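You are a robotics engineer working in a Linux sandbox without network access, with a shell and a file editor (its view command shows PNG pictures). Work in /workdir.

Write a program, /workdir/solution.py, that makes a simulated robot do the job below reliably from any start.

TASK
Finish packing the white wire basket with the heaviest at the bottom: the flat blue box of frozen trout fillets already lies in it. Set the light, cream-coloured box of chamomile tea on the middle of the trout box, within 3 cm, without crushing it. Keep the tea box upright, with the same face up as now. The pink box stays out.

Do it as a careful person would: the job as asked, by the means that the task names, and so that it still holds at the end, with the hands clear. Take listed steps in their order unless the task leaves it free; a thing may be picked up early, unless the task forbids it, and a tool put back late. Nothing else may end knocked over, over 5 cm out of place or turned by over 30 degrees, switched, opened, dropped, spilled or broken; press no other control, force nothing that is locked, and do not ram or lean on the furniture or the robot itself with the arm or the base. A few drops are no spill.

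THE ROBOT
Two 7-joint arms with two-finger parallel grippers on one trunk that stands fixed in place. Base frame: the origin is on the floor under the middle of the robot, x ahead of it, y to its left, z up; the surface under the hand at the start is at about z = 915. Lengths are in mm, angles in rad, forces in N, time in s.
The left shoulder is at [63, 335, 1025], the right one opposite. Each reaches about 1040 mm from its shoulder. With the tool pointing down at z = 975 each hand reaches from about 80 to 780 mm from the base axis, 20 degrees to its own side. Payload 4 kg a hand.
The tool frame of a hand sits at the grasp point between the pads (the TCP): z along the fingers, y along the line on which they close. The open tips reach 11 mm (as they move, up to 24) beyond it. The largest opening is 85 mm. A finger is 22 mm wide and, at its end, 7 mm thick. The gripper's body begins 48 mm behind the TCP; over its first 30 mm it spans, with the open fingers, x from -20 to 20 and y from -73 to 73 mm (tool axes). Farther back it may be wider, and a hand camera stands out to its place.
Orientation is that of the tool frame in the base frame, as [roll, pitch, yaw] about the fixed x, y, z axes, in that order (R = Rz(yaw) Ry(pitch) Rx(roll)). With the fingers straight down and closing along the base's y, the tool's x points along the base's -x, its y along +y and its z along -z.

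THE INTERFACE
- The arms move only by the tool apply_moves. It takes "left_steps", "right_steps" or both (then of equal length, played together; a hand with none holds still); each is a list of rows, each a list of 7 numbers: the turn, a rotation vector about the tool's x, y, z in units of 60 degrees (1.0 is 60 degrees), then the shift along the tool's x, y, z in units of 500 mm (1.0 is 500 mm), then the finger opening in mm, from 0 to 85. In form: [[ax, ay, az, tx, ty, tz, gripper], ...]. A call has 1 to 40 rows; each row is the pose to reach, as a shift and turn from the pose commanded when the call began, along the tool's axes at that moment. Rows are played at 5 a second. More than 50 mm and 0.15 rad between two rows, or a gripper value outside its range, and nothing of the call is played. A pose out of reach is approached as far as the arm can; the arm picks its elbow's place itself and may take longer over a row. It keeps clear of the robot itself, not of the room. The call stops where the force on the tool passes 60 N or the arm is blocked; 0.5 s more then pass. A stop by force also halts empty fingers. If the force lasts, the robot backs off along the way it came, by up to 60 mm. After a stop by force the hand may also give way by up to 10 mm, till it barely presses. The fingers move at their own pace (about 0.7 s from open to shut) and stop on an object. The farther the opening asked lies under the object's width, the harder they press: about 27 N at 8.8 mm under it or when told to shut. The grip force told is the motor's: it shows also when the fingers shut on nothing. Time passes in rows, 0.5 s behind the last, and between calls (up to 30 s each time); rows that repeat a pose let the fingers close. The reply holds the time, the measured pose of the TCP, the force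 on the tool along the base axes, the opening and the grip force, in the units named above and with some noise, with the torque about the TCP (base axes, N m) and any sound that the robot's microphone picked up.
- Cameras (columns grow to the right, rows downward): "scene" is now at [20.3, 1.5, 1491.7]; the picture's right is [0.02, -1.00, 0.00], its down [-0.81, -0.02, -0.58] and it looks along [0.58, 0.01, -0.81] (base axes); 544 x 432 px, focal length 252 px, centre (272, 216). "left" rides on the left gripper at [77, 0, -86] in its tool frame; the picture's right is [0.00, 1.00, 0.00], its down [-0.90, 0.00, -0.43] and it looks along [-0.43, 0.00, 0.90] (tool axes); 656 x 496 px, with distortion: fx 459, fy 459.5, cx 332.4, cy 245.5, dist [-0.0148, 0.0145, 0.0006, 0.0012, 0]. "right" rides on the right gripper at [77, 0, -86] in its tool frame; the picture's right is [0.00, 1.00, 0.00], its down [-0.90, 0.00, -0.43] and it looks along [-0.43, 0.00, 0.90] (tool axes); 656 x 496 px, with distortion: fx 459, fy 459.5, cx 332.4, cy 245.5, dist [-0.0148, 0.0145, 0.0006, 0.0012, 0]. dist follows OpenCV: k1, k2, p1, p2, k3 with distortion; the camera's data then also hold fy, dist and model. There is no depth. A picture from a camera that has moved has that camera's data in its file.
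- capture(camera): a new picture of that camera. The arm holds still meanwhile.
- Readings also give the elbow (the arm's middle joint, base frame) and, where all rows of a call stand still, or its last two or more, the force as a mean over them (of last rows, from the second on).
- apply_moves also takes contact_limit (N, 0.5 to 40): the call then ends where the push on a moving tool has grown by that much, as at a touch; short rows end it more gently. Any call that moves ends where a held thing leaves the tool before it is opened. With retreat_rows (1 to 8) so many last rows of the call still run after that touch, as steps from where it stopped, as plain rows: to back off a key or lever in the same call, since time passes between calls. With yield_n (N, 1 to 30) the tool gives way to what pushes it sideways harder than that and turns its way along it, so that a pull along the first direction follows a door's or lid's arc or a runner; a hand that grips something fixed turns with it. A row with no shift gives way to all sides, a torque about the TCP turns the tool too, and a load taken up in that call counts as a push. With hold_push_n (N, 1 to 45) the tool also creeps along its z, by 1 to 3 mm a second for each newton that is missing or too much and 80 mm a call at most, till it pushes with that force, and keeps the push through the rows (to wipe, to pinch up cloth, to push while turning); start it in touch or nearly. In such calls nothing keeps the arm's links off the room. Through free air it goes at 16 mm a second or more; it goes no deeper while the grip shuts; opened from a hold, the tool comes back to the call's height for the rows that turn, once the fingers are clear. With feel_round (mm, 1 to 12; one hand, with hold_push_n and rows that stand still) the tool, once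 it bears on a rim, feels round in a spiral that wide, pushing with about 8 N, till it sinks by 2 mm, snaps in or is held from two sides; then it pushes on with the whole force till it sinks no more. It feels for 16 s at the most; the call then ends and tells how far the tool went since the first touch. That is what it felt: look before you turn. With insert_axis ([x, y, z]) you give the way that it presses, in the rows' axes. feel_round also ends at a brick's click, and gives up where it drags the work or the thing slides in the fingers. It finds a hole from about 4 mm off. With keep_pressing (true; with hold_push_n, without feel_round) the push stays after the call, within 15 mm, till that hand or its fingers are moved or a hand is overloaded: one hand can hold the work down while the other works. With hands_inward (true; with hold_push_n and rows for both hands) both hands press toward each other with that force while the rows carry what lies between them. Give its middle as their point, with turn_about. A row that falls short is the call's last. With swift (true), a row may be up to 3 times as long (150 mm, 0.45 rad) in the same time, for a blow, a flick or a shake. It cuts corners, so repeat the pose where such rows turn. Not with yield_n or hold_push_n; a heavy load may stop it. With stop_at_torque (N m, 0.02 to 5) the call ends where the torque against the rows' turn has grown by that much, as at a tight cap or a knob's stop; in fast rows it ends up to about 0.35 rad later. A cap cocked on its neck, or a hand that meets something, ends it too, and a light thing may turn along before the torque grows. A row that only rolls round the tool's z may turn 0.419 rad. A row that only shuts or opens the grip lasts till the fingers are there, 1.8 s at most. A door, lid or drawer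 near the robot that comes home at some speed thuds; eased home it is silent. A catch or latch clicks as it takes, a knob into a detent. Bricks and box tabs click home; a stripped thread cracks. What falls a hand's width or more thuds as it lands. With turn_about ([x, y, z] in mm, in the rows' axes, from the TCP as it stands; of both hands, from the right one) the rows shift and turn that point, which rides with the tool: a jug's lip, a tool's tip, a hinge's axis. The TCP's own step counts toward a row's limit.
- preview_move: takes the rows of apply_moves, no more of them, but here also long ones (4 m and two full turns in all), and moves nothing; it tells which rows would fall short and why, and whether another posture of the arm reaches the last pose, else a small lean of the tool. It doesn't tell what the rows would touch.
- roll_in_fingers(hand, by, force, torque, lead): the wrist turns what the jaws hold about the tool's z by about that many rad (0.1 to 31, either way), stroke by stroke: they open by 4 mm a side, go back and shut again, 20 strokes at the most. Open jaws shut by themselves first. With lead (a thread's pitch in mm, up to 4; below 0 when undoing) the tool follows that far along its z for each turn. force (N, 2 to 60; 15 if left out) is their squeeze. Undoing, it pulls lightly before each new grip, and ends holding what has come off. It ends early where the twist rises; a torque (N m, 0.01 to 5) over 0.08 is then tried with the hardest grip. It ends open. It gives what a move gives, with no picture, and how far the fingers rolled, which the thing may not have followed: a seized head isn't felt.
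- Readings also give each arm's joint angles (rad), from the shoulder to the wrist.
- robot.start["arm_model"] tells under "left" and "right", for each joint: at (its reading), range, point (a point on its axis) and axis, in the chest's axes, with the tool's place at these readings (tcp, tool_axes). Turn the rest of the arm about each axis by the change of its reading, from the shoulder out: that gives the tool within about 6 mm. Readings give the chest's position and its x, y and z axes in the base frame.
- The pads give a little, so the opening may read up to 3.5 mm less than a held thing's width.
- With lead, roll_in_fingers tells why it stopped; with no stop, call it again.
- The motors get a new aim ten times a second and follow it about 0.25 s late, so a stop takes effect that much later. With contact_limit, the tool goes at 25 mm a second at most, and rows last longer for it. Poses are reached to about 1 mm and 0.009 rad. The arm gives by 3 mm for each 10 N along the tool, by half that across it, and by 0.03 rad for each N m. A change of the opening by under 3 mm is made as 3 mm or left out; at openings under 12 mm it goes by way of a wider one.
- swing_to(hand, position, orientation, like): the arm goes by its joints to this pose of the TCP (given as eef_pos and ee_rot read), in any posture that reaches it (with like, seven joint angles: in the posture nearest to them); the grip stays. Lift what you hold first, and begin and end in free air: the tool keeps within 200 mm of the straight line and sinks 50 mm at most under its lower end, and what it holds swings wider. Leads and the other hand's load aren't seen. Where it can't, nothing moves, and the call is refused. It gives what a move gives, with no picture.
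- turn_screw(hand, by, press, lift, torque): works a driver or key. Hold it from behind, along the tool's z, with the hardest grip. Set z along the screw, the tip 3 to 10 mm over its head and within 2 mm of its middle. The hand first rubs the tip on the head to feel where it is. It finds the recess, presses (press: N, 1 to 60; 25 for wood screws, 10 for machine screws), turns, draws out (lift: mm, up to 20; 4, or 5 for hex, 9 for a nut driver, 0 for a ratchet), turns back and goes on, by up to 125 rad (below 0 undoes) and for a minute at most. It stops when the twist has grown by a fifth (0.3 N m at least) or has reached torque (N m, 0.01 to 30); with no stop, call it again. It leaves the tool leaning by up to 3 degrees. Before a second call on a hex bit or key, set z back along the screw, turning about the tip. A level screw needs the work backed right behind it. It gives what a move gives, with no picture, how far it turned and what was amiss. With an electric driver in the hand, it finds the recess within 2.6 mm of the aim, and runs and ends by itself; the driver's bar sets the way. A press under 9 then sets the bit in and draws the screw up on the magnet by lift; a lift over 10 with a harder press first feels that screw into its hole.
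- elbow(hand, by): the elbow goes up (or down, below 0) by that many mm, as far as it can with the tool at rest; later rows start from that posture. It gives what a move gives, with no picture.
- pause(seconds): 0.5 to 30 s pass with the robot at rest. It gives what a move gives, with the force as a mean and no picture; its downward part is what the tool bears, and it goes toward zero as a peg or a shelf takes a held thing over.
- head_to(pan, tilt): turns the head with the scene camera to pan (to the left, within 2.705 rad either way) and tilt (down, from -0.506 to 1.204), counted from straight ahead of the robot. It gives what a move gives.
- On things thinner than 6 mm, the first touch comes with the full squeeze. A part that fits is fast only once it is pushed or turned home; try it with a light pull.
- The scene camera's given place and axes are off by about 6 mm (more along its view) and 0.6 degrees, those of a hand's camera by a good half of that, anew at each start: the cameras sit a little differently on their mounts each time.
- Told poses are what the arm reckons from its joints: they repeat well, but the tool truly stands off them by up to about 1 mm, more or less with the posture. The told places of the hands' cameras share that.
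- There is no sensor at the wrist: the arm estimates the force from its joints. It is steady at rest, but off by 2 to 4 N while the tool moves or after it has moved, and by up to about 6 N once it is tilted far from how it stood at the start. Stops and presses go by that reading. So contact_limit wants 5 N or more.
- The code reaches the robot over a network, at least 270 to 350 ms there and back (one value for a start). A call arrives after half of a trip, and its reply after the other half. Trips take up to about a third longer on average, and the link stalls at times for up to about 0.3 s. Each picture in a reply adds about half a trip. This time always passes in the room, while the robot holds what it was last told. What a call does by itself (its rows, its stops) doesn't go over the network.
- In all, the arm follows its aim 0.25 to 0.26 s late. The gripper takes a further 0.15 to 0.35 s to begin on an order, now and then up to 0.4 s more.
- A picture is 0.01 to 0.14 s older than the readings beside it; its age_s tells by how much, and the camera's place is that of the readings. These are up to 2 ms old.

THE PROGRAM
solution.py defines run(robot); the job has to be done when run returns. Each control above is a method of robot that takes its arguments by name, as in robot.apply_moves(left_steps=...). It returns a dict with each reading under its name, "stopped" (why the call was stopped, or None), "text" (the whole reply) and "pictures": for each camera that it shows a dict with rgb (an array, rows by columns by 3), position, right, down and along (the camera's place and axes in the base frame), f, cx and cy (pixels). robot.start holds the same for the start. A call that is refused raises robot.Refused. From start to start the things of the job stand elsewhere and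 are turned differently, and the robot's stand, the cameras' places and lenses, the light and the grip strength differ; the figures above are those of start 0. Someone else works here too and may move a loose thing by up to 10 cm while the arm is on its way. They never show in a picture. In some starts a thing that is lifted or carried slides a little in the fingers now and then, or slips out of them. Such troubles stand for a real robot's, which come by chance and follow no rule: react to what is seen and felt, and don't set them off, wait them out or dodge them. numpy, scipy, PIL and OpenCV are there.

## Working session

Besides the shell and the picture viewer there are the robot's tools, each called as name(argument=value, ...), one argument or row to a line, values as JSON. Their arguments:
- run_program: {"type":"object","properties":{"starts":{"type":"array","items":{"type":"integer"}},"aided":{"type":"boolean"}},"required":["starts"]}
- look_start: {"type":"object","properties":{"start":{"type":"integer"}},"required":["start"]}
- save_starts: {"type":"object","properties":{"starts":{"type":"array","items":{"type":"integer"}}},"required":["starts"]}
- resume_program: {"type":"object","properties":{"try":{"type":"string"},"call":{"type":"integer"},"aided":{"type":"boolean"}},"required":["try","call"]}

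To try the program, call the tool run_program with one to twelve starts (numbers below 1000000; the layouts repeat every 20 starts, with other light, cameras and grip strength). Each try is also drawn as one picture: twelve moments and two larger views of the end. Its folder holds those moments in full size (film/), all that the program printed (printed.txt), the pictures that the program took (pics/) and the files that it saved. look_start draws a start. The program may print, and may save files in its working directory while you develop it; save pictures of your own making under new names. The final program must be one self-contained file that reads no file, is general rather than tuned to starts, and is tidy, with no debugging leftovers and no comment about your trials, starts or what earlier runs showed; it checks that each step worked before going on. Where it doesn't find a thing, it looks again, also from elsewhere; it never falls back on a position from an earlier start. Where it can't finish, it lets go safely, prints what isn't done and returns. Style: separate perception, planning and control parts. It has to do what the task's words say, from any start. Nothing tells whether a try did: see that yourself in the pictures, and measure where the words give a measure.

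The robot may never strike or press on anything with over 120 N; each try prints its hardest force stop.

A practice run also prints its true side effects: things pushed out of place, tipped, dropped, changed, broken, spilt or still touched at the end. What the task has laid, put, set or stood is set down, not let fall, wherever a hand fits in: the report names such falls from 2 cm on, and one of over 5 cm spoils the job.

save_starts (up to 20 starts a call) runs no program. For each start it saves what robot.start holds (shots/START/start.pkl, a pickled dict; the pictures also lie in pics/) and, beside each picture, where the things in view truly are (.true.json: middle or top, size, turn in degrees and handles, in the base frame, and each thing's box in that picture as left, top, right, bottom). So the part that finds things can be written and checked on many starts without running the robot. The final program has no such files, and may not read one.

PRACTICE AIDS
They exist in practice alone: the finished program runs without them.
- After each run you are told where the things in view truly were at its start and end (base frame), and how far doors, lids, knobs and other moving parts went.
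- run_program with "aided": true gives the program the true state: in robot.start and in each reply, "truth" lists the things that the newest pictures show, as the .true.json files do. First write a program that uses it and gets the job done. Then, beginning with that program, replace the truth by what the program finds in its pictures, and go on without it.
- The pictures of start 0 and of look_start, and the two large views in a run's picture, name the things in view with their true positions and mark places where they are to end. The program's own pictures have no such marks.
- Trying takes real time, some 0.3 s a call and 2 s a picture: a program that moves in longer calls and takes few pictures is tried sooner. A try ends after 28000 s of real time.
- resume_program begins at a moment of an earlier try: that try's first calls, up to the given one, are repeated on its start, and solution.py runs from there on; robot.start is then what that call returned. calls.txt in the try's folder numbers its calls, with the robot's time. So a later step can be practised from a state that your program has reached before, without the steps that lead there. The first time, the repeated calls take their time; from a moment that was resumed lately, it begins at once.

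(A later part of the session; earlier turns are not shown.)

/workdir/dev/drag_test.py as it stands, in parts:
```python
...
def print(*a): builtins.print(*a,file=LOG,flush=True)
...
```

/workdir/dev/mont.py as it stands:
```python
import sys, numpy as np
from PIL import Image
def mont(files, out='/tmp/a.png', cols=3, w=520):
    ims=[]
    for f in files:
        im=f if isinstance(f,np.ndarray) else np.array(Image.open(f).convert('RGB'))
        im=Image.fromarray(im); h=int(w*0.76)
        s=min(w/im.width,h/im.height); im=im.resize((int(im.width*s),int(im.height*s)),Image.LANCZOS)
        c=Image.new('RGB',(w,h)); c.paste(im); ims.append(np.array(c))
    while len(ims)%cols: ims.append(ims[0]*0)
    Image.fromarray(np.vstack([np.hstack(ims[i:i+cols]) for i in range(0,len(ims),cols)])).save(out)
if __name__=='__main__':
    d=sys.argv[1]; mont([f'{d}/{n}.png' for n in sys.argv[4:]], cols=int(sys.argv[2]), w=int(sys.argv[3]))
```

run_program(
  starts=[23,24,26,27,28,29,31,33,36,37],
  aided=true,
)

```text
start 23: the program ran to its end; ended at 53 s after 34 calls; force stops 0; side effects: none; picture: runs/007_start23/film.png
truly, at the start (base frame, mm): chamomile tea box middle [238.0, -146.0, 950.0], turned -148.0 degrees; box of frozen trout fillets middle [410.0, 100.0, 941.0], turned -180.0 degrees; freezer basket middle [409.0, 101.0, 1000.0], turned 90.0 degrees; fruit pectin box middle [350.0, -370.0, 980.0], turned 90.0 degrees; walnut middle [720.0, -177.0, 936.0], turned 162.0 degrees; baking cabinet left drawer middle [404.0, -172.0, 775.0], slid to 0.0 (shut 0.0, open 424.0); walnut middle [735.0, -224.0, 936.0], turned -126.0 degrees; jar cabinet right drawer middle [404.0, 242.0, 775.0], slid to 0.0 (shut 0.0, open 424.0); walnut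 middle [760.0, -148.0, 936.0], turned 90.0 degrees; nut dish middle [760.0, -190.0, 930.0], turned 90.0 degrees
truly, at the end (base frame, mm): chamomile tea box middle [410.0, 100.0, 996.0], turned -180.0 degrees; box of frozen trout fillets middle [410.0, 100.0, 941.0], turned -180.0 degrees; freezer basket middle [409.0, 101.0, 1000.0], turned 90.0 degrees; fruit pectin box middle [350.0, -370.0, 980.0], turned 90.0 degrees; citrus press lever middle [787.0, 230.0, 1075.0], turned to -0.0 degrees (shut 0.0, open 112.0); jar cabinet right drawer middle [404.0, 242.0, 775.0], slid to 0.0 (shut 0.0, open 424.0); tortilla press lever middle [777.0, 20.0, 952.0], turned to -0.0 degrees (shut 0.0, open 112.0); tortilla press middle [760.0, 20.0, 944.0], turned -90.0 degrees
truly, parts that move: baking cabinet left drawer slides from 0 (shut) to 424 (open) mm: 0 at the start, 0 to 0 on the way, 0 at the end; jar cabinet right drawer slides from 0 (shut) to 424 (open) mm: 0 at the start, 0 to 0 on the way, 0 at the end; tortilla press lever turns from 0 (shut) to 112 (open) degrees: -0 at the start, -0 to -0 on the way, -0 at the end; citrus press lever turns from 0 (shut) to 112 (open) degrees: -0 at the start, -0 to -0 on the way, -0 at the end

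start 24: the program ran to its end; ended at 50 s after 35 calls; force stops 0; side effects: none; picture: runs/007_start24/film.png
truly, at the start (base frame, mm): chamomile tea box middle [326.0, -133.0, 950.0], turned -71.0 degrees; box of frozen trout fillets middle [410.0, 100.0, 941.0], turned -180.0 degrees; freezer basket middle [409.0, 101.0, 1000.0], turned 90.0 degrees; fruit pectin box middle [350.0, -370.0, 980.0], turned 90.0 degrees; walnut middle [720.0, -177.0, 936.0], turned 162.0 degrees; baking cabinet left drawer middle [404.0, -172.0, 775.0], slid to 0.0 (shut 0.0, open 424.0); walnut middle [735.0, -224.0, 936.0], turned -126.0 degrees; walnut middle [760.0, -148.0, 936.0], turned 90.0 degrees; nut dish middle [760.0, -190.0, 930.0], turned 90.0 degrees; jar cabinet right drawer middle [404.0, 242.0, 775.0], slid to 0.0 (shut 0.0, open 424.0); walnut middle [800.0, -177.0, 936.0], turned 18.0 degrees
truly, at the end (base frame, mm): chamomile tea box middle [410.0, 99.0, 996.0], turned 0.0 degrees; box of frozen trout fillets middle [410.0, 100.0, 941.0], turned -180.0 degrees; freezer basket middle [409.0, 101.0, 1000.0], turned 90.0 degrees; fruit pectin box middle [350.0, -370.0, 980.0], turned 90.0 degrees; citrus press lever middle [787.0, 230.0, 1075.0], turned to -0.0 degrees (shut 0.0, open 112.0); jar cabinet right drawer middle [404.0, 242.0, 775.0], slid to 0.0 (shut 0.0, open 424.0); tortilla press lever middle [777.0, 20.0, 952.0], turned to -0.0 degrees (shut 0.0, open 112.0); tortilla press middle [760.0, 20.0, 944.0], turned -90.0 degrees
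truly, parts that move: baking cabinet left drawer slides from 0 (shut) to 424 (open) mm: 0 at the start, 0 to 0 on the way, 0 at the end; jar cabinet right drawer slides from 0 (shut) to 424 (open) mm: 0 at the start, 0 to 0 on the way, 0 at the end; tortilla press lever turns from 0 (shut) to 112 (open) degrees: -0 at the start, -0 to -0 on the way, -0 at the end; citrus press lever turns from 0 (shut) to 112 (open) degrees: -0 at the start, -0 to -0 on the way, -0 at the end

start 26: the program ran to its end; ended at 52 s after 34 calls; force stops 0; side effects: none; picture: runs/007_start26/film.png
truly, at the start (base frame, mm): chamomile tea box middle [432.0, -177.0, 950.0], turned 27.0 degrees; box of frozen trout fillets middle [460.0, 100.0, 941.0], turned 180.0 degrees; freezer basket middle [459.0, 100.0, 1000.0], turned 90.0 degrees; fruit pectin box middle [400.0, -370.0, 980.0], turned 90.0 degrees; baking cabinet left drawer middle [454.0, -172.0, 775.0], slid to 0.0 (shut 0.0, open 424.0); jar cabinet right drawer middle [454.0, 242.0, 775.0], slid to 0.0 (shut 0.0, open 424.0); citrus press lever middle [837.0, 230.0, 1075.0], turned to -0.0 degrees (shut 0.0, open 112.0); walnut middle [770.0, -177.0, 936.0], turned 162.0 degrees; walnut middle [785.0, -224.0, 936.0], turned -126.0 degrees; steel mixing bowl middle [700.0, 470.0, 977.0], turned -90.0 degrees
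truly, at the end (base frame, mm): chamomile tea box middle [460.0, 100.0, 996.0], turned 0.0 degrees; box of frozen trout fillets middle [460.0, 100.0, 941.0], turned 180.0 degrees; freezer basket middle [459.0, 100.0, 1000.0], turned 90.0 degrees; fruit pectin box middle [400.0, -370.0, 980.0], turned 90.0 degrees; citrus press lever middle [837.0, 230.0, 1075.0], turned to -0.0 degrees (shut 0.0, open 112.0); jar cabinet right drawer middle [454.0, 242.0, 775.0], slid to 0.0 (shut 0.0, open 424.0); tortilla press lever middle [827.0, 20.0, 952.0], turned to -0.0 degrees (shut 0.0, open 112.0); tortilla press middle [810.0, 20.0, 944.0], turned -90.0 degrees
truly, parts that move: baking cabinet left drawer slides from 0 (shut) to 424 (open) mm: 0 at the start, 0 to 0 on the way, 0 at the end; jar cabinet right drawer slides from 0 (shut) to 424 (open) mm: 0 at the start, 0 to 0 on the way, 0 at the end; citrus press lever turns from 0 (shut) to 112 (open) degrees: -0 at the start, -0 to -0 on the way, -0 at the end; tortilla press lever turns from 0 (shut) to 112 (open) degrees: -0 at the start, -0 to -0 on the way, -0 at the end; baking cabinet right drawer slides from 0 (shut) to 424 (open) mm: 0 at the start, 0 to 0 on the way, 0 at the end; lever nutcracker lever turns from 0 (shut) to 112 (open) degrees: -0 at the start, -0 to -0 on the way, -0 at the end

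start 27: the program ran to its end; ended at 57 s after 36 calls; force stops 0; side effects: none; picture: runs/007_start27/film.png
truly, at the start (base frame, mm): chamomile tea box middle [298.0, -85.0, 950.0], turned 27.0 degrees; box of frozen trout fillets middle [410.0, 200.0, 941.0], turned -180.0 degrees; freezer basket middle [408.0, 201.0, 1000.0], turned 90.0 degrees; fruit pectin box middle [350.0, -270.0, 980.0], turned 90.0 degrees; jar cabinet right drawer middle [404.0, 342.0, 775.0], slid to 0.0 (shut 0.0, open 424.0); baking cabinet left drawer middle [404.0, -72.0, 775.0], slid to 0.0 (shut 0.0, open 424.0); citrus press lever middle [787.0, 330.0, 1075.0], turned to -0.0 degrees (shut 0.0, open 112.0); walnut middle [720.0, -77.0, 936.0], turned 162.0 degrees; tortilla press lever middle [777.0, 120.0, 952.0], turned to -0.0 degrees (shut 0.0, open 112.0); walnut middle [735.0, -124.0, 936.0], turned -126.0 degrees; tortilla press middle [760.0, 120.0, 944.0], turned -90.0 degrees
truly, at the end (base frame, mm): chamomile tea box middle [410.0, 199.0, 996.0], turned 0.0 degrees; box of frozen trout fillets middle [410.0, 200.0, 941.0], turned -180.0 degrees; freezer basket middle [408.0, 201.0, 1000.0], turned 90.0 degrees; fruit pectin box middle [350.0, -270.0, 980.0], turned 90.0 degrees; citrus press lever middle [787.0, 330.0, 1075.0], turned to -0.0 degrees (shut 0.0, open 112.0); jar cabinet right drawer middle [404.0, 342.0, 775.0], slid to 0.0 (shut 0.0, open 424.0); baking cabinet right drawer middle [404.0, -483.0, 775.0], slid to 0.0 (shut 0.0, open 424.0); tortilla press lever middle [777.0, 120.0, 952.0], turned to -0.0 degrees (shut 0.0, open 112.0); tortilla press middle [760.0, 120.0, 944.0], turned -90.0 degrees
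truly, parts that move: jar cabinet right drawer slides from 0 (shut) to 424 (open) mm: 0 at the start, 0 to 0 on the way, 0 at the end; baking cabinet left drawer slides from 0 (shut) to 424 (open) mm: 0 at the start, 0 to 0 on the way, 0 at the end; citrus press lever turns from 0 (shut) to 112 (open) degrees: -0 at the start, -0 to -0 on the way, -0 at the end; tortilla press lever turns from 0 (shut) to 112 (open) degrees: -0 at the start, -0 to -0 on the way, -0 at the end; baking cabinet right drawer slides from 0 (shut) to 424 (open) mm: 0 at the start, 0 to 0 on the way, 0 at the end

start 28: the program ran to its end; ended at 71 s after 52 calls; force stops 0; side effects: none; picture: runs/007_start28/film.png
truly, at the start (base frame, mm): chamomile tea box middle [344.0, -134.0, 950.0], turned 5.0 degrees; box of frozen trout fillets middle [410.0, 200.0, 941.0], turned 180.0 degrees; freezer basket middle [409.0, 200.0, 1000.0], turned 90.0 degrees; fruit pectin box middle [350.0, -270.0, 980.0], turned 90.0 degrees; jar cabinet right drawer middle [404.0, 342.0, 775.0], slid to 0.0 (shut 0.0, open 424.0); baking cabinet left drawer middle [404.0, -72.0, 775.0], slid to 0.0 (shut 0.0, open 424.0); citrus press lever middle [787.0, 330.0, 1075.0], turned to -0.0 degrees (shut 0.0, open 112.0); tortilla press lever middle [777.0, 120.0, 952.0], turned to -0.0 degrees (shut 0.0, open 112.0); tortilla press middle [760.0, 120.0, 944.0], turned -90.0 degrees; walnut middle [720.0, -77.0, 936.0], turned 162.0 degrees; walnut middle [735.0, -124.0, 936.0], turned -126.0 degrees
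truly, at the end (base frame, mm): chamomile tea box middle [411.0, 199.0, 996.0], turned -1.0 degrees; box of frozen trout fillets middle [410.0, 200.0, 941.0], turned 180.0 degrees; freezer basket middle [409.0, 200.0, 1000.0], turned 90.0 degrees; fruit pectin box middle [350.0, -270.0, 980.0], turned 90.0 degrees; citrus press lever middle [787.0, 330.0, 1075.0], turned to -0.0 degrees (shut 0.0, open 112.0); jar cabinet right drawer middle [404.0, 342.0, 775.0], slid to 0.0 (shut 0.0, open 424.0); baking cabinet right drawer middle [404.0, -483.0, 775.0], slid to 0.0 (shut 0.0, open 424.0); tortilla press lever middle [777.0, 120.0, 952.0], turned to -0.0 degrees (shut 0.0, open 112.0); tortilla press middle [760.0, 120.0, 944.0], turned -90.0 degrees
truly, parts that move: jar cabinet right drawer slides from 0 (shut) to 424 (open) mm: 0 at the start, 0 to 0 on the way, 0 at the end; baking cabinet left drawer slides from 0 (shut) to 424 (open) mm: 0 at the start, 0 to 0 on the way, 0 at the end; citrus press lever turns from 0 (shut) to 112 (open) degrees: -0 at the start, -0 to -0 on the way, -0 at the end; tortilla press lever turns from 0 (shut) to 112 (open) degrees: -0 at the start, -0 to -0 on the way, -0 at the end; baking cabinet right drawer slides from 0 (shut) to 424 (open) mm: 0 at the start, 0 to 0 on the way, 0 at the end

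start 29: the program ran to its end; ended at 53 s after 34 calls; force stops 0; side effects: none; picture: runs/007_start29/film.png
truly, at the start (base frame, mm): chamomile tea box middle [339.0, -98.0, 950.0], turned -138.0 degrees; box of frozen trout fillets middle [410.0, 150.0, 941.0], turned -180.0 degrees; fruit pectin box middle [350.0, -320.0, 980.0], turned 90.0 degrees; freezer basket middle [408.0, 151.0, 1000.0], turned 90.0 degrees; baking cabinet left drawer middle [404.0, -122.0, 775.0], slid to 0.0 (shut 0.0, open 424.0); walnut middle [720.0, -127.0, 936.0], turned 162.0 degrees
truly, at the end (base frame, mm): chamomile tea box middle [410.0, 150.0, 996.0], turned 180.0 degrees; box of frozen trout fillets middle [410.0, 150.0, 941.0], turned -180.0 degrees; freezer basket middle [408.0, 151.0, 1000.0], turned 90.0 degrees; fruit pectin box middle [350.0, -320.0, 980.0], turned 90.0 degrees; jar cabinet right drawer middle [404.0, 292.0, 775.0], slid to 0.0 (shut 0.0, open 424.0); tortilla press lever middle [777.0, 70.0, 952.0], turned to -0.0 degrees (shut 0.0, open 112.0); baking cabinet right drawer middle [404.0, -533.0, 775.0], slid to 0.0 (shut 0.0, open 424.0); tortilla press middle [760.0, 70.0, 944.0], turned -90.0 degrees
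truly, parts that move: baking cabinet left drawer slides from 0 (shut) to 424 (open) mm: 0 at the start, 0 to 0 on the way, 0 at the end; baking cabinet right drawer slides from 0 (shut) to 424 (open) mm: 0 at the start, 0 to 0 on the way, 0 at the end; jar cabinet right drawer slides from 0 (shut) to 424 (open) mm: 0 at the start, 0 to 0 on the way, 0 at the end; citrus press lever turns from 0 (shut) to 112 (open) degrees: -0 at the start, -0 to -0 on the way, -0 at the end; tortilla press lever turns from 0 (shut) to 112 (open) degrees: -0 at the start, -0 to -0 on the way, -0 at the end

start 31: the program ran to its end; ended at 51 s after 34 calls; force stops 0; side effects: none; picture: runs/007_start31/film.png
truly, at the start (base frame, mm): chamomile tea box middle [369.0, 15.0, 950.0], turned 165.0 degrees; box of frozen trout fillets middle [410.0, 200.0, 941.0], turned 180.0 degrees; freezer basket middle [409.0, 200.0, 1000.0], turned 90.0 degrees; fruit pectin box middle [350.0, -270.0, 980.0], turned 90.0 degrees; citrus press lever middle [787.0, 330.0, 1075.0], turned to -0.0 degrees (shut 0.0, open 112.0); walnut middle [720.0, -77.0, 936.0], turned 162.0 degrees; steel mixing bowl middle [650.0, 570.0, 977.0], turned -90.0 degrees; jar cabinet right drawer middle [404.0, 342.0, 775.0], slid to 0.0 (shut 0.0, open 424.0); walnut middle [735.0, -124.0, 936.0], turned -126.0 degrees; walnut middle [760.0, -48.0, 936.0], turned 90.0 degrees; nut dish middle [760.0, -90.0, 930.0], turned 90.0 degrees; baking cabinet left drawer middle [404.0, -72.0, 775.0], slid to 0.0 (shut 0.0, open 424.0); walnut middle [785.0, -124.0, 936.0], turned -54.0 degrees; walnut middle [800.0, -77.0, 936.0], turned 18.0 degrees; citrus press middle [780.0, 330.0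, 1001.0], turned -90.0 degrees; tortilla press lever middle [777.0, 120.0, 952.0], turned to -0.0 degrees (shut 0.0, open 112.0)
truly, at the end (base frame, mm): chamomile tea box middle [411.0, 200.0, 996.0], turned 180.0 degrees; box of frozen trout fillets middle [410.0, 200.0, 941.0], turned 180.0 degrees; freezer basket middle [409.0, 200.0, 1000.0], turned 90.0 degrees; fruit pectin box middle [350.0, -270.0, 980.0], turned 90.0 degrees; citrus press lever middle [787.0, 330.0, 1075.0], turned to -0.0 degrees (shut 0.0, open 112.0); jar cabinet right drawer middle [404.0, 342.0, 775.0], slid to 0.0 (shut 0.0, open 424.0); tortilla press lever middle [777.0, 120.0, 952.0], turned to -0.0 degrees (shut 0.0, open 112.0); baking cabinet right drawer middle [404.0, -483.0, 775.0], slid to 0.0 (shut 0.0, open 424.0); tortilla press middle [760.0, 120.0, 944.0], turned -90.0 degrees
truly, parts that move: citrus press lever turns from 0 (shut) to 112 (open) degrees: -0 at the start, -0 to -0 on the way, -0 at the end; jar cabinet right drawer slides from 0 (shut) to 424 (open) mm: 0 at the start, 0 to 0 on the way, 0 at the end; baking cabinet left drawer slides from 0 (shut) to 424 (open) mm: 0 at the start, 0 to 0 on the way, 0 at the end; tortilla press lever turns from 0 (shut) to 112 (open) degrees: -0 at the start, -0 to -0 on the way, -0 at the end; baking cabinet right drawer slides from 0 (shut) to 424 (open) mm: 0 at the start, 0 to 0 on the way, 0 at the end

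start 33: the program ran to its end; ended at 51 s after 34 calls; force stops 0; side effects: none; picture: runs/007_start33/film.png
truly, at the start (base frame, mm): chamomile tea box middle [389.0, -23.0, 950.0], turned -27.0 degrees; box of frozen trout fillets middle [460.0, 200.0, 941.0], turned 180.0 degrees; freezer basket middle [459.0, 200.0, 1000.0], turned 90.0 degrees; fruit pectin box middle [400.0, -270.0, 980.0], turned 90.0 degrees; baking cabinet left drawer middle [454.0, -72.0, 775.0], slid to 0.0 (shut 0.0, open 424.0); walnut middle [770.0, -77.0, 936.0], turned 162.0 degrees; jar cabinet right drawer middle [454.0, 342.0, 775.0], slid to 0.0 (shut 0.0, open 424.0); nut dish middle [810.0, -90.0, 930.0], turned 90.0 degrees
truly, at the end (base frame, mm): chamomile tea box middle [460.0, 200.0, 996.0], turned 0.0 degrees; box of frozen trout fillets middle [460.0, 200.0, 941.0], turned 180.0 degrees; freezer basket middle [459.0, 200.0, 1000.0], turned 90.0 degrees; fruit pectin box middle [400.0, -270.0, 980.0], turned 90.0 degrees; citrus press lever middle [837.0, 330.0, 1075.0], turned to -0.0 degrees (shut 0.0, open 112.0); jar cabinet right drawer middle [454.0, 342.0, 775.0], slid to 0.0 (shut 0.0, open 424.0); tortilla press lever middle [827.0, 120.0, 952.0], turned to -0.0 degrees (shut 0.0, open 112.0); tortilla press middle [810.0, 120.0, 944.0], turned -90.0 degrees
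truly, parts that move: baking cabinet left drawer slides from 0 (shut) to 424 (open) mm: 0 at the start, 0 to 0 on the way, 0 at the end; jar cabinet right drawer slides from 0 (shut) to 424 (open) mm: 0 at the start, 0 to 0 on the way, 0 at the end; citrus press lever turns from 0 (shut) to 112 (open) degrees: -0 at the start, -0 to -0 on the way, -0 at the end; tortilla press lever turns from 0 (shut) to 112 (open) degrees: -0 at the start, -0 to -0 on the way, -0 at the end

start 36: the program crashed; ended at 1028 s after 998 calls; force stops 0; side effects: none; picture: runs/007_start36/film.png
truly, at the start (base frame, mm): chamomile tea box middle [254.0, -64.0, 950.0], turned 95.0 degrees; box of frozen trout fillets middle [410.0, 200.0, 941.0], turned -180.0 degrees; freezer basket middle [408.0, 201.0, 1000.0], turned 90.0 degrees; fruit pectin box middle [350.0, -270.0, 980.0], turned 90.0 degrees; baking cabinet left drawer middle [404.0, -72.0, 775.0], slid to 0.0 (shut 0.0, open 424.0); jar cabinet right drawer middle [404.0, 342.0, 775.0], slid to 0.0 (shut 0.0, open 424.0); walnut middle [720.0, -77.0, 936.0], turned 162.0 degrees; citrus press lever middle [787.0, 330.0, 1075.0], turned to -0.0 degrees (shut 0.0, open 112.0); walnut middle [735.0, -124.0, 936.0], turned -126.0 degrees
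truly, at the end (base frame, mm): chamomile tea box middle [254.0, -64.0, 950.0], turned 95.0 degrees; box of frozen trout fillets middle [410.0, 200.0, 941.0], turned -180.0 degrees; freezer basket middle [408.0, 201.0, 1000.0], turned 90.0 degrees; fruit pectin box middle [350.0, -270.0, 980.0], turned 90.0 degrees; baking cabinet left drawer middle [404.0, -72.0, 775.0], slid to 0.0 (shut 0.0, open 424.0); baking cabinet right drawer middle [404.0, -483.0, 775.0], slid to 0.0 (shut 0.0, open 424.0)
truly, parts that move: baking cabinet left drawer slides from 0 (shut) to 424 (open) mm: 0 at the start, 0 to 0 on the way, 0 at the end; jar cabinet right drawer slides from 0 (shut) to 424 (open) mm: 0 at the start, 0 to 0 on the way, 0 at the end; citrus press lever turns from 0 (shut) to 112 (open) degrees: -0 at the start, -0 to -0 on the way, -0 at the end; baking cabinet right drawer slides from 0 (shut) to 424 (open) mm: 0 at the start, 0 to 0 on the way, 0 at the end
 File "<frozen runpy>", line 88, in _run_code
  File "solution.py", line 38, in run
    try: job(a,robot)
         ~~~^^^^^^^^^
  File "solution.py", line 57, in job
    r=a.move('left',[t[0],t[1],t[2]+12],h,step=5,tag='down',contact_limit=6)
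  File "solution.py", line 27, in move
    return s.move(h,p,head,step,turn,hold=hold,tag=tag,**kw)
           ~~~~~~^^^^^^^^^^^^^^^^^^^^^^^^^^^^^^^^^^^^^^^^^^^
  File "solution.py", line 27, in move
    return s.move(h,p,head,step,turn,hold=hold,tag=tag,**kw)
           ~~~~~~^^^^^^^^^^^^^^^^^^^^^^^^^^^^^^^^^^^^^^^^^^^
  File "solution.py", line 27, in move
    return s.move(h,p,head,step,turn,hold=hold,tag=tag,**kw)
           ~~~~~~^^^^^^^^^^^^^^^^^^^^^^^^^^^^^^^^^^^^^^^^^^^
  [Previous line repeated 983 more times]
  File "solution.py", line 25, in move
    s.move(h,(p+p0)/2,(head+h0)/2,step,turn,tag=tag,**kw)
    ~~~~~~^^^^^^^^^^^^^^^^^^^^^^^^^^^^^^^^^^^^^^^^^^^^^^^
  File "solution.py", line 31, in move
    s.note(s.r.apply_moves(**{h+'_steps': rows}, **kw), tag)
           ~~~~~~~~~~~~~~~^^^^^^^^^^^^^^^^^^^^^^^^^^^^
    ~~~~~~~~~^^^^^^^^^^^^^^^^^^^^^^^^^^^^^^^^^^^^^^^^^^^^^^^^^^^^^^^^^^^^^^^^^^^^^^^^^^^^^^^^^^^^
    for chunk in iterable:
                 ^^^^^^^^
    yield from _iterencode_dict(o, _current_indent_level)
    yield from chunks
    yield from chunks
    yield from chunks
    yield buf + _floatstr(value)
                ~~~~~~~~~^^^^^^^
RecursionError: maximum recursion depth exceeded

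start 37: the program ran to its end; ended at 48 s after 33 calls; force stops 0; side effects: none; picture: runs/007_start37/film.png
truly, at the start (base frame, mm): chamomile tea box middle [317.0, -84.0, 950.0], turned 130.0 degrees; box of frozen trout fillets middle [410.0, 100.0, 941.0], turned -180.0 degrees; freezer basket middle [409.0, 101.0, 1000.0], turned 90.0 degrees; fruit pectin box middle [350.0, -370.0, 980.0], turned 90.0 degrees; walnut middle [720.0, -177.0, 936.0], turned 162.0 degrees; baking cabinet left drawer middle [404.0, -172.0, 775.0], slid to 0.0 (shut 0.0, open 424.0); walnut middle [735.0, -224.0, 936.0], turned -126.0 degrees; walnut middle [760.0, -148.0, 936.0], turned 90.0 degrees; nut dish middle [760.0, -190.0, 930.0], turned 90.0 degrees; walnut middle [800.0, -177.0, 936.0], turned 18.0 degrees; tortilla press lever middle [777.0, 20.0, 952.0], turned to -0.0 degrees (shut 0.0, open 112.0); tortilla press middle [760.0, 20.0, 944.0], turned -90.0 degrees; lever nutcracker lever middle [797.0, -350.0, 979.0], turned to -0.0 degrees (shut 0.0, open 112.0); jar cabinet right drawer middle [404.0, 242.0, 775.0], slid to 0.0 (shut 0.0, open 424.0)
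truly, at the end (base frame, mm): chamomile tea box middle [410.0, 99.0, 996.0], turned 180.0 degrees; box of frozen trout fillets middle [410.0, 100.0, 941.0], turned -180.0 degrees; freezer basket middle [409.0, 101.0, 1000.0], turned 90.0 degrees; fruit pectin box middle [350.0, -370.0, 980.0], turned 90.0 degrees; citrus press lever middle [787.0, 230.0, 1075.0], turned to -0.0 degrees (shut 0.0, open 112.0); jar cabinet right drawer middle [404.0, 242.0, 775.0], slid to 0.0 (shut 0.0, open 424.0); tortilla press lever middle [777.0, 20.0, 952.0], turned to -0.0 degrees (shut 0.0, open 112.0); tortilla press middle [760.0, 20.0, 944.0], turned -90.0 degrees
truly, parts that move: baking cabinet left drawer slides from 0 (shut) to 424 (open) mm: 0 at the start, 0 to 0 on the way, 0 at the end; tortilla press lever turns from 0 (shut) to 112 (open) degrees: -0 at the start, -0 to -0 on the way, -0 at the end; lever nutcracker lever turns from 0 (shut) to 112 (open) degrees: -0 at the start, -0 to -0 on the way, -0 at the end; jar cabinet right drawer slides from 0 (shut) to 424 (open) mm: 0 at the start, 0 to 0 on the way, 0 at the end; citrus press lever turns from 0 (shut) to 112 (open) degrees: -0 at the start, -0 to -0 on the way, -0 at the end
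```

```bash
cd /workdir; f() { sed -E 's/\| tr .*\] \[/[/; s/\(left hand\): //; s/F \[[^]]*\]//; s/\.0([],])/\1/g' ; }; echo 28; sed -n 12,22p runs/007_start28/log.txt | f | cut -c1-190; echo 36; sed -n 5,12p runs/007_start36/log.txt | f | cut -c1-190; python3 - <<'E'
import pickle,glob,numpy as np
for d in sorted(glob.glob('runs/00[57]_*')):
    S=pickle.load(open(d+'/shots.pkl','rb'))
    o=[]
    for s in S:
        if s['cam']=='left' and s['tag'] in('lift','raise','carry','lower'):
            t=s['truth']['tea']; o.append('%d/%d'%(s['read']['left_eef_pos'][2]-t['centre'][2],t['tilt']))
    pos=[tuple(s['truth']['tea']['centre'][:2]) for s in S if s['tag'].startswith(('hover','surv'))]
    g=[(s['read']['left_grip_width'],s['read']['left_grip_force']) for s in S if s['tag']=='gripped']
    print(d[5:],o,len(set(pos)),g[:1])
E
```

```text
28
grip69 26.3  [344.5, -133.2, 962.5]  w 69.9 1.4 | tea [345, -133, 950] 5.0 0 []
grip66 27.9  [344, -134, 962.9]  w 68.9 11.5 | tea [345, -134, 950] 5.0 0 []
lift 29.8  [343.7, -133.9, 989.3]  w 68.9 11.0 | tea [344, -134, 976] 6.0 0 []
raise 32.0 stopped in row 5 the held thing left the tool; the commanded pose is now the  [343.7, -134.1, 1075.9]  w 65.9 0.1 | tea [344, -135, 950] 6.0 0 []
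lost 33.9  [343.5, -134, 1159.6]  w 84.8 0.1 | tea [344, -135, 950] 6.0 0 []
approach 35.9  [344.4, -134.4, 1140.5]  w 85.3 0.0 | tea [344, -135, 950] 6.0 0 []
hover 36.9  [344.1, -135.2, 1119.9]  w 84.8 0.1 | tea [344, -135, 950] 6.0 0 []
hover 38.8  [343.4, -135.3, 1019.8]  w 84.8 0.2 | tea [344, -135, 950] 6.0 0 []
down 42.4  [344.1, -135, 961.2]  w 84.8 0.0 | tea [344, -135, 950] 6.0 0 []
grip72 44.5  [344.3, -135.2, 962.9]  w 72.1 0.0 | tea [344, -135, 950] 6.0 0 []
grip69 46.1  [343.7, -135.1, 962.1]  w 69.9 1.6 | tea [345, -135, 950] 6.0 0 []
36
overtrout 8.5  [369.9, 200, 1199.5]  w 85.1 0.0 | tea [254, -64, 950] 95.0 0 []
approach 12.0  [294.6, 27.4, 1162.3]  w 85.1 0.2 | tea [254, -64, 950] 95.0 0 []
hover 13.0  [294.6, 25.8, 1162.6]  w 85.1 0.0 | tea [254, -64, 950] 95.0 0 []
hover 14.5  [294.6, 23.9, 1160.1]  w 85.1 0.1 | tea [254, -64, 950] 95.0 0 []
down 16.1  [295.6, 24, 1160.2]  w 85.1 0.1 | tea [254, -64, 950] 95.0 0 []
down 17.1  [295.4, 22.6, 1159]  w 85.1 0.1 | tea [254, -64, 950] 95.0 0 []
down 18.1  [295.6, 23.7, 1157.1]  w 85.1 0.2 | tea [254, -64, 950] 95.0 0 []
down 19.1  [296.4, 22.6, 1157.6]  w 85.1 0.0 | tea [254, -64, 950] 95.0 0 []
005_start0 ['12/1', '12/1', '12/1', '12/1'] 1 [(69.1, 8.0)]
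005_start1 ['13/1', '13/1', '12/1', '25/1'] 1 [(68.8, 12.5)]
005_start2 [] 2 []
007_start23 ['11/0', '12/0', '12/0', '18/1'] 1 [(69.2, 7.8)]
007_start24 ['13/1', '11/0', '13/0', '12/0'] 2 [(68.8, 9.4)]
007_start26 ['13/0', '11/0', '12/0', '12/0'] 1 [(68.7, 12.9)]
007_start27 ['12/1', '12/0', '12/0', '11/0'] 2 [(69.2, 7.9)]
007_start28 ['13/0', '125/0', '12/0', '12/0', '13/0', '12/0'] 2 [(68.9, 11.5)]
007_start29 ['12/0', '13/0', '12/0', '12/0'] 1 [(68.8, 14.1)]
007_start31 ['12/1', '12/1', '14/0', '15/0'] 1 [(69.2, 8.7)]
007_start33 ['13/0', '13/0', '13/0', '12/0'] 1 [(68.6, 11.9)]
007_start36 [] 1 []
007_start37 ['12/1', '19/0', '19/0', '18/0'] 1 [(69.2, 9.2)]
```

```bash
cd /workdir; python3 - <<'E'
import pickle
S=pickle.load(open('runs/007_start36/shots.pkl','rb'))
print(S[0]['read']['left_joint angles']); print(S[1]['read']['left_joint angles']);print(S[2]['read']['text'])
E
ls runs/007_start36/film | head -20 | tr '\n' ' '; python3 dev/mont.py runs/007_start36/film 2 500 $(ls runs/007_start36/film | head -2 | sed s/.png//)
```

```text
[2.155, -0.496, 1.204, 1.365, 0.492, 1.923, 2.327]
[2.398, -0.426, 1.37, 1.321, 0.443, 1.888, 2.239]
time_s: 13.0
left_eef_pos: [294.6, 25.8, 1162.6]
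left_ee_rot: [-3.135, -0.009, -2.044]
left_ft_force: [0.5, 0.6, -1.5]
left_ft_torque: [-0.1, 0.03, 0.03]
left_grip_width: 85.1
left_grip_force: 0.0
left_joint angles: [3.065, -0.424, 1.639, 1.335, 0.429, 1.747, 0.71]
left_elbow: [228.0, 331.1, 1411.1]
left hand out of reach, approached as far as the arm can: row 1 (row 1: joint 1 at its end (1 is at the shoulder); short by 21.0 mm and 0.105 rad)
right_eef_pos: [300.5, -450.2, 1200.2]
right_ee_rot: [-3.141, 0.005, 2.246]
right_ft_force: [-0.5, 1.8, 2.4]
right_ft_torque: [-0.41, 0.21, 0.18]
right_grip_width: 85.1
right_grip_force: 0.0
right_joint angles: [0.169, -0.129, 0.525, 1.468, 0.07, 1.782, 2.615]
right_elbow: [11.0, -345.2, 1442.1]
left joints allow a turn about the tool's z of: [2.443, -3.84]
chest position: [-0.1, 0.2, 1024.6]
chest axes: [[1.0, 0.0, 0.0], [0.0, 1.0, 0.0], [0.0, 0.0, 1.0]]
head pan, tilt: [-0.002, 0.998]
00_0s.png 01_39s.png 02_70s.png 03_113s.png 04_176s.png 05_244s.png 06_373s.png 07_486s.png 08_598s.png 09_736s.png 10_859s.png 11_1028s.png 
```

View /tmp/a.png

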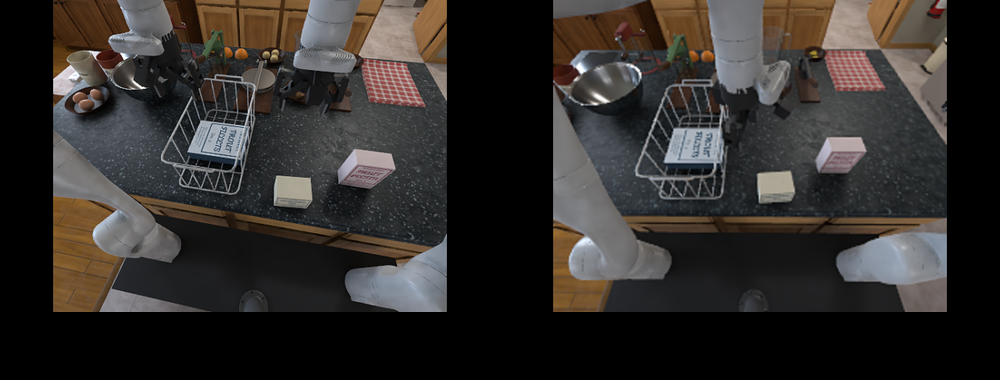

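```bash
cd /workdir; cat > dev/data.py <<'E'
import pickle,glob,json,numpy as np
NAMES={'chamomile tea box':'tea','box of frozen trout fillets':'trout','freezer basket':'basket','fruit pectin box':'pink'}
def start_shots():
    out=[]
    for d in sorted(glob.glob('/workdir/shots/*'),key=lambda d:int(d.split('/')[-1])):
        s=pickle.load(open(d+'/start.pkl','rb'))
        T={NAMES[t['name']]:t for t in json.load(open(d+'/pics/000_scene.true.json'))['things'] if t['name'] in NAMES}
        for c in ('scene','left','right'):
            out.append(dict(run='s'+d.split('/')[-1],tag='start',cam=c,pic=s['pictures'][c],truth=T,read=s))
    return out
def run_shots(pat='00[57]_*'):
    out=[]
    for f in sorted(glob.glob('/workdir/runs/'+pat+'/shots.pkl')):
        for s in pickle.load(open(f,'rb')):
            s['run']=f.split('/')[-2].replace('_start','_'); out.append(s)
    return out
E
python3 - <<'E'
import sys; sys.path.insert(0,'dev')
from data import *
def proj(p,P):
    d=np.array(P)-p['position']; z=d@p['along']; return np.stack([p['cx']+p['f']*(d@p['right'])/z,p['cy']+p['f']*(d@p['down'])/z],-1)
def col(s,name,dz):
    t=s['truth'][name]; g=np.mgrid[-12:13:3,-12:13:3].reshape(2,-1).T*(4 if name=='trout' else 1)
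    P=np.c_[g+t['centre'][:2],np.full(len(g),dz)]; uv=proj(s['pic'],P).round().astype(int); im=s['pic']['rgb']
    if uv.min()<0 or (uv>=im.shape[1::-1]).any(): return None
    c=im[uv[:,1],uv[:,0]].astype(float); c=c[c.sum(1)>=np.median(c.sum(1))]; return np.median(c,0)
S=start_shots()+run_shots()
for cam,tags in (('scene',('start','survey')),('left',('trout','hover1120'))):
    R={k:[] for k in('tea','pink','trout','counter')}
    for s in S:
        if s['cam']!=cam or s['tag'] not in tags: continue
        t=s['truth']['trout']['centre']; s['truth']['counter']={'centre':[t[0]+110,t[1]-230,0]}
        for k,z in (('tea',985),('pink',1045),('trout',961),('counter',915)):
            c=col(s,k,z)
            if c is not None: R[k].append([c.mean(),np.log(c[0]/c[1]),np.log(c[1]/c[2])])
    for k,v in R.items():
        v=np.array(v)
        if len(v): print(cam,k,len(v),'L',np.percentile(v[:,0],[0,50,100]).round(),'rg',np.percentile(v[:,1],[0,10,50,90,100]).round(2),'gb',np.percentile(v[:,2],[0,10,50,90,100]).round(2))
from mont import mont
L=[s['pic']['rgb'] for s in S if s['run']=='007_23' and s['cam']=='left']
L=[L[i] for i in (1,2,3,6,7,8,9)]+[[s['pic']['rgb'] for s in S if s['run']==r and s['tag']==t and s['cam']==c][0] for r,t,c in(('007_23','carry','scene'),('007_31','hover1120','left'),('007_37','hover1020','left'),('005_2','hover1120','left'),('005_1','lower','left'))]
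mont(L,cols=4,w=400)
E
```

```text
scene tea 33 L [137. 165. 181.] rg [-0.03 -0.    0.04  0.06  0.1 ] gb [0.04 0.09 0.11 0.13 0.17]
scene pink 33 L [148. 176. 196.] rg [0.02 0.04 0.09 0.12 0.15] gb [-0.07 -0.02  0.    0.02  0.06]
scene trout 33 L [151. 182. 205.] rg [-0.1  -0.08 -0.05 -0.02  0.01] gb [-0.12 -0.07 -0.05 -0.03  0.  ]
scene counter 33 L [43. 59. 69.] rg [-0.1  -0.07 -0.04  0.    0.03] gb [-0.11 -0.04 -0.02  0.03  0.04]
left tea 18 L [122. 154. 189.] rg [-0.05  0.    0.04  0.06  0.07] gb [0.06 0.08 0.13 0.15 0.15]
left pink 1 L [157. 157. 157.] rg [0.09 0.09 0.09 0.09 0.09] gb [0.03 0.03 0.03 0.03 0.03]
left trout 15 L [129. 168. 209.] rg [-0.13 -0.1  -0.05 -0.02 -0.01] gb [-0.1  -0.06 -0.04 -0.02 -0.02]
left counter 14 L [43. 76. 88.] rg [-0.12 -0.08  0.    0.02  0.04] gb [-0.04 -0.03  0.02  0.05  0.06]
```

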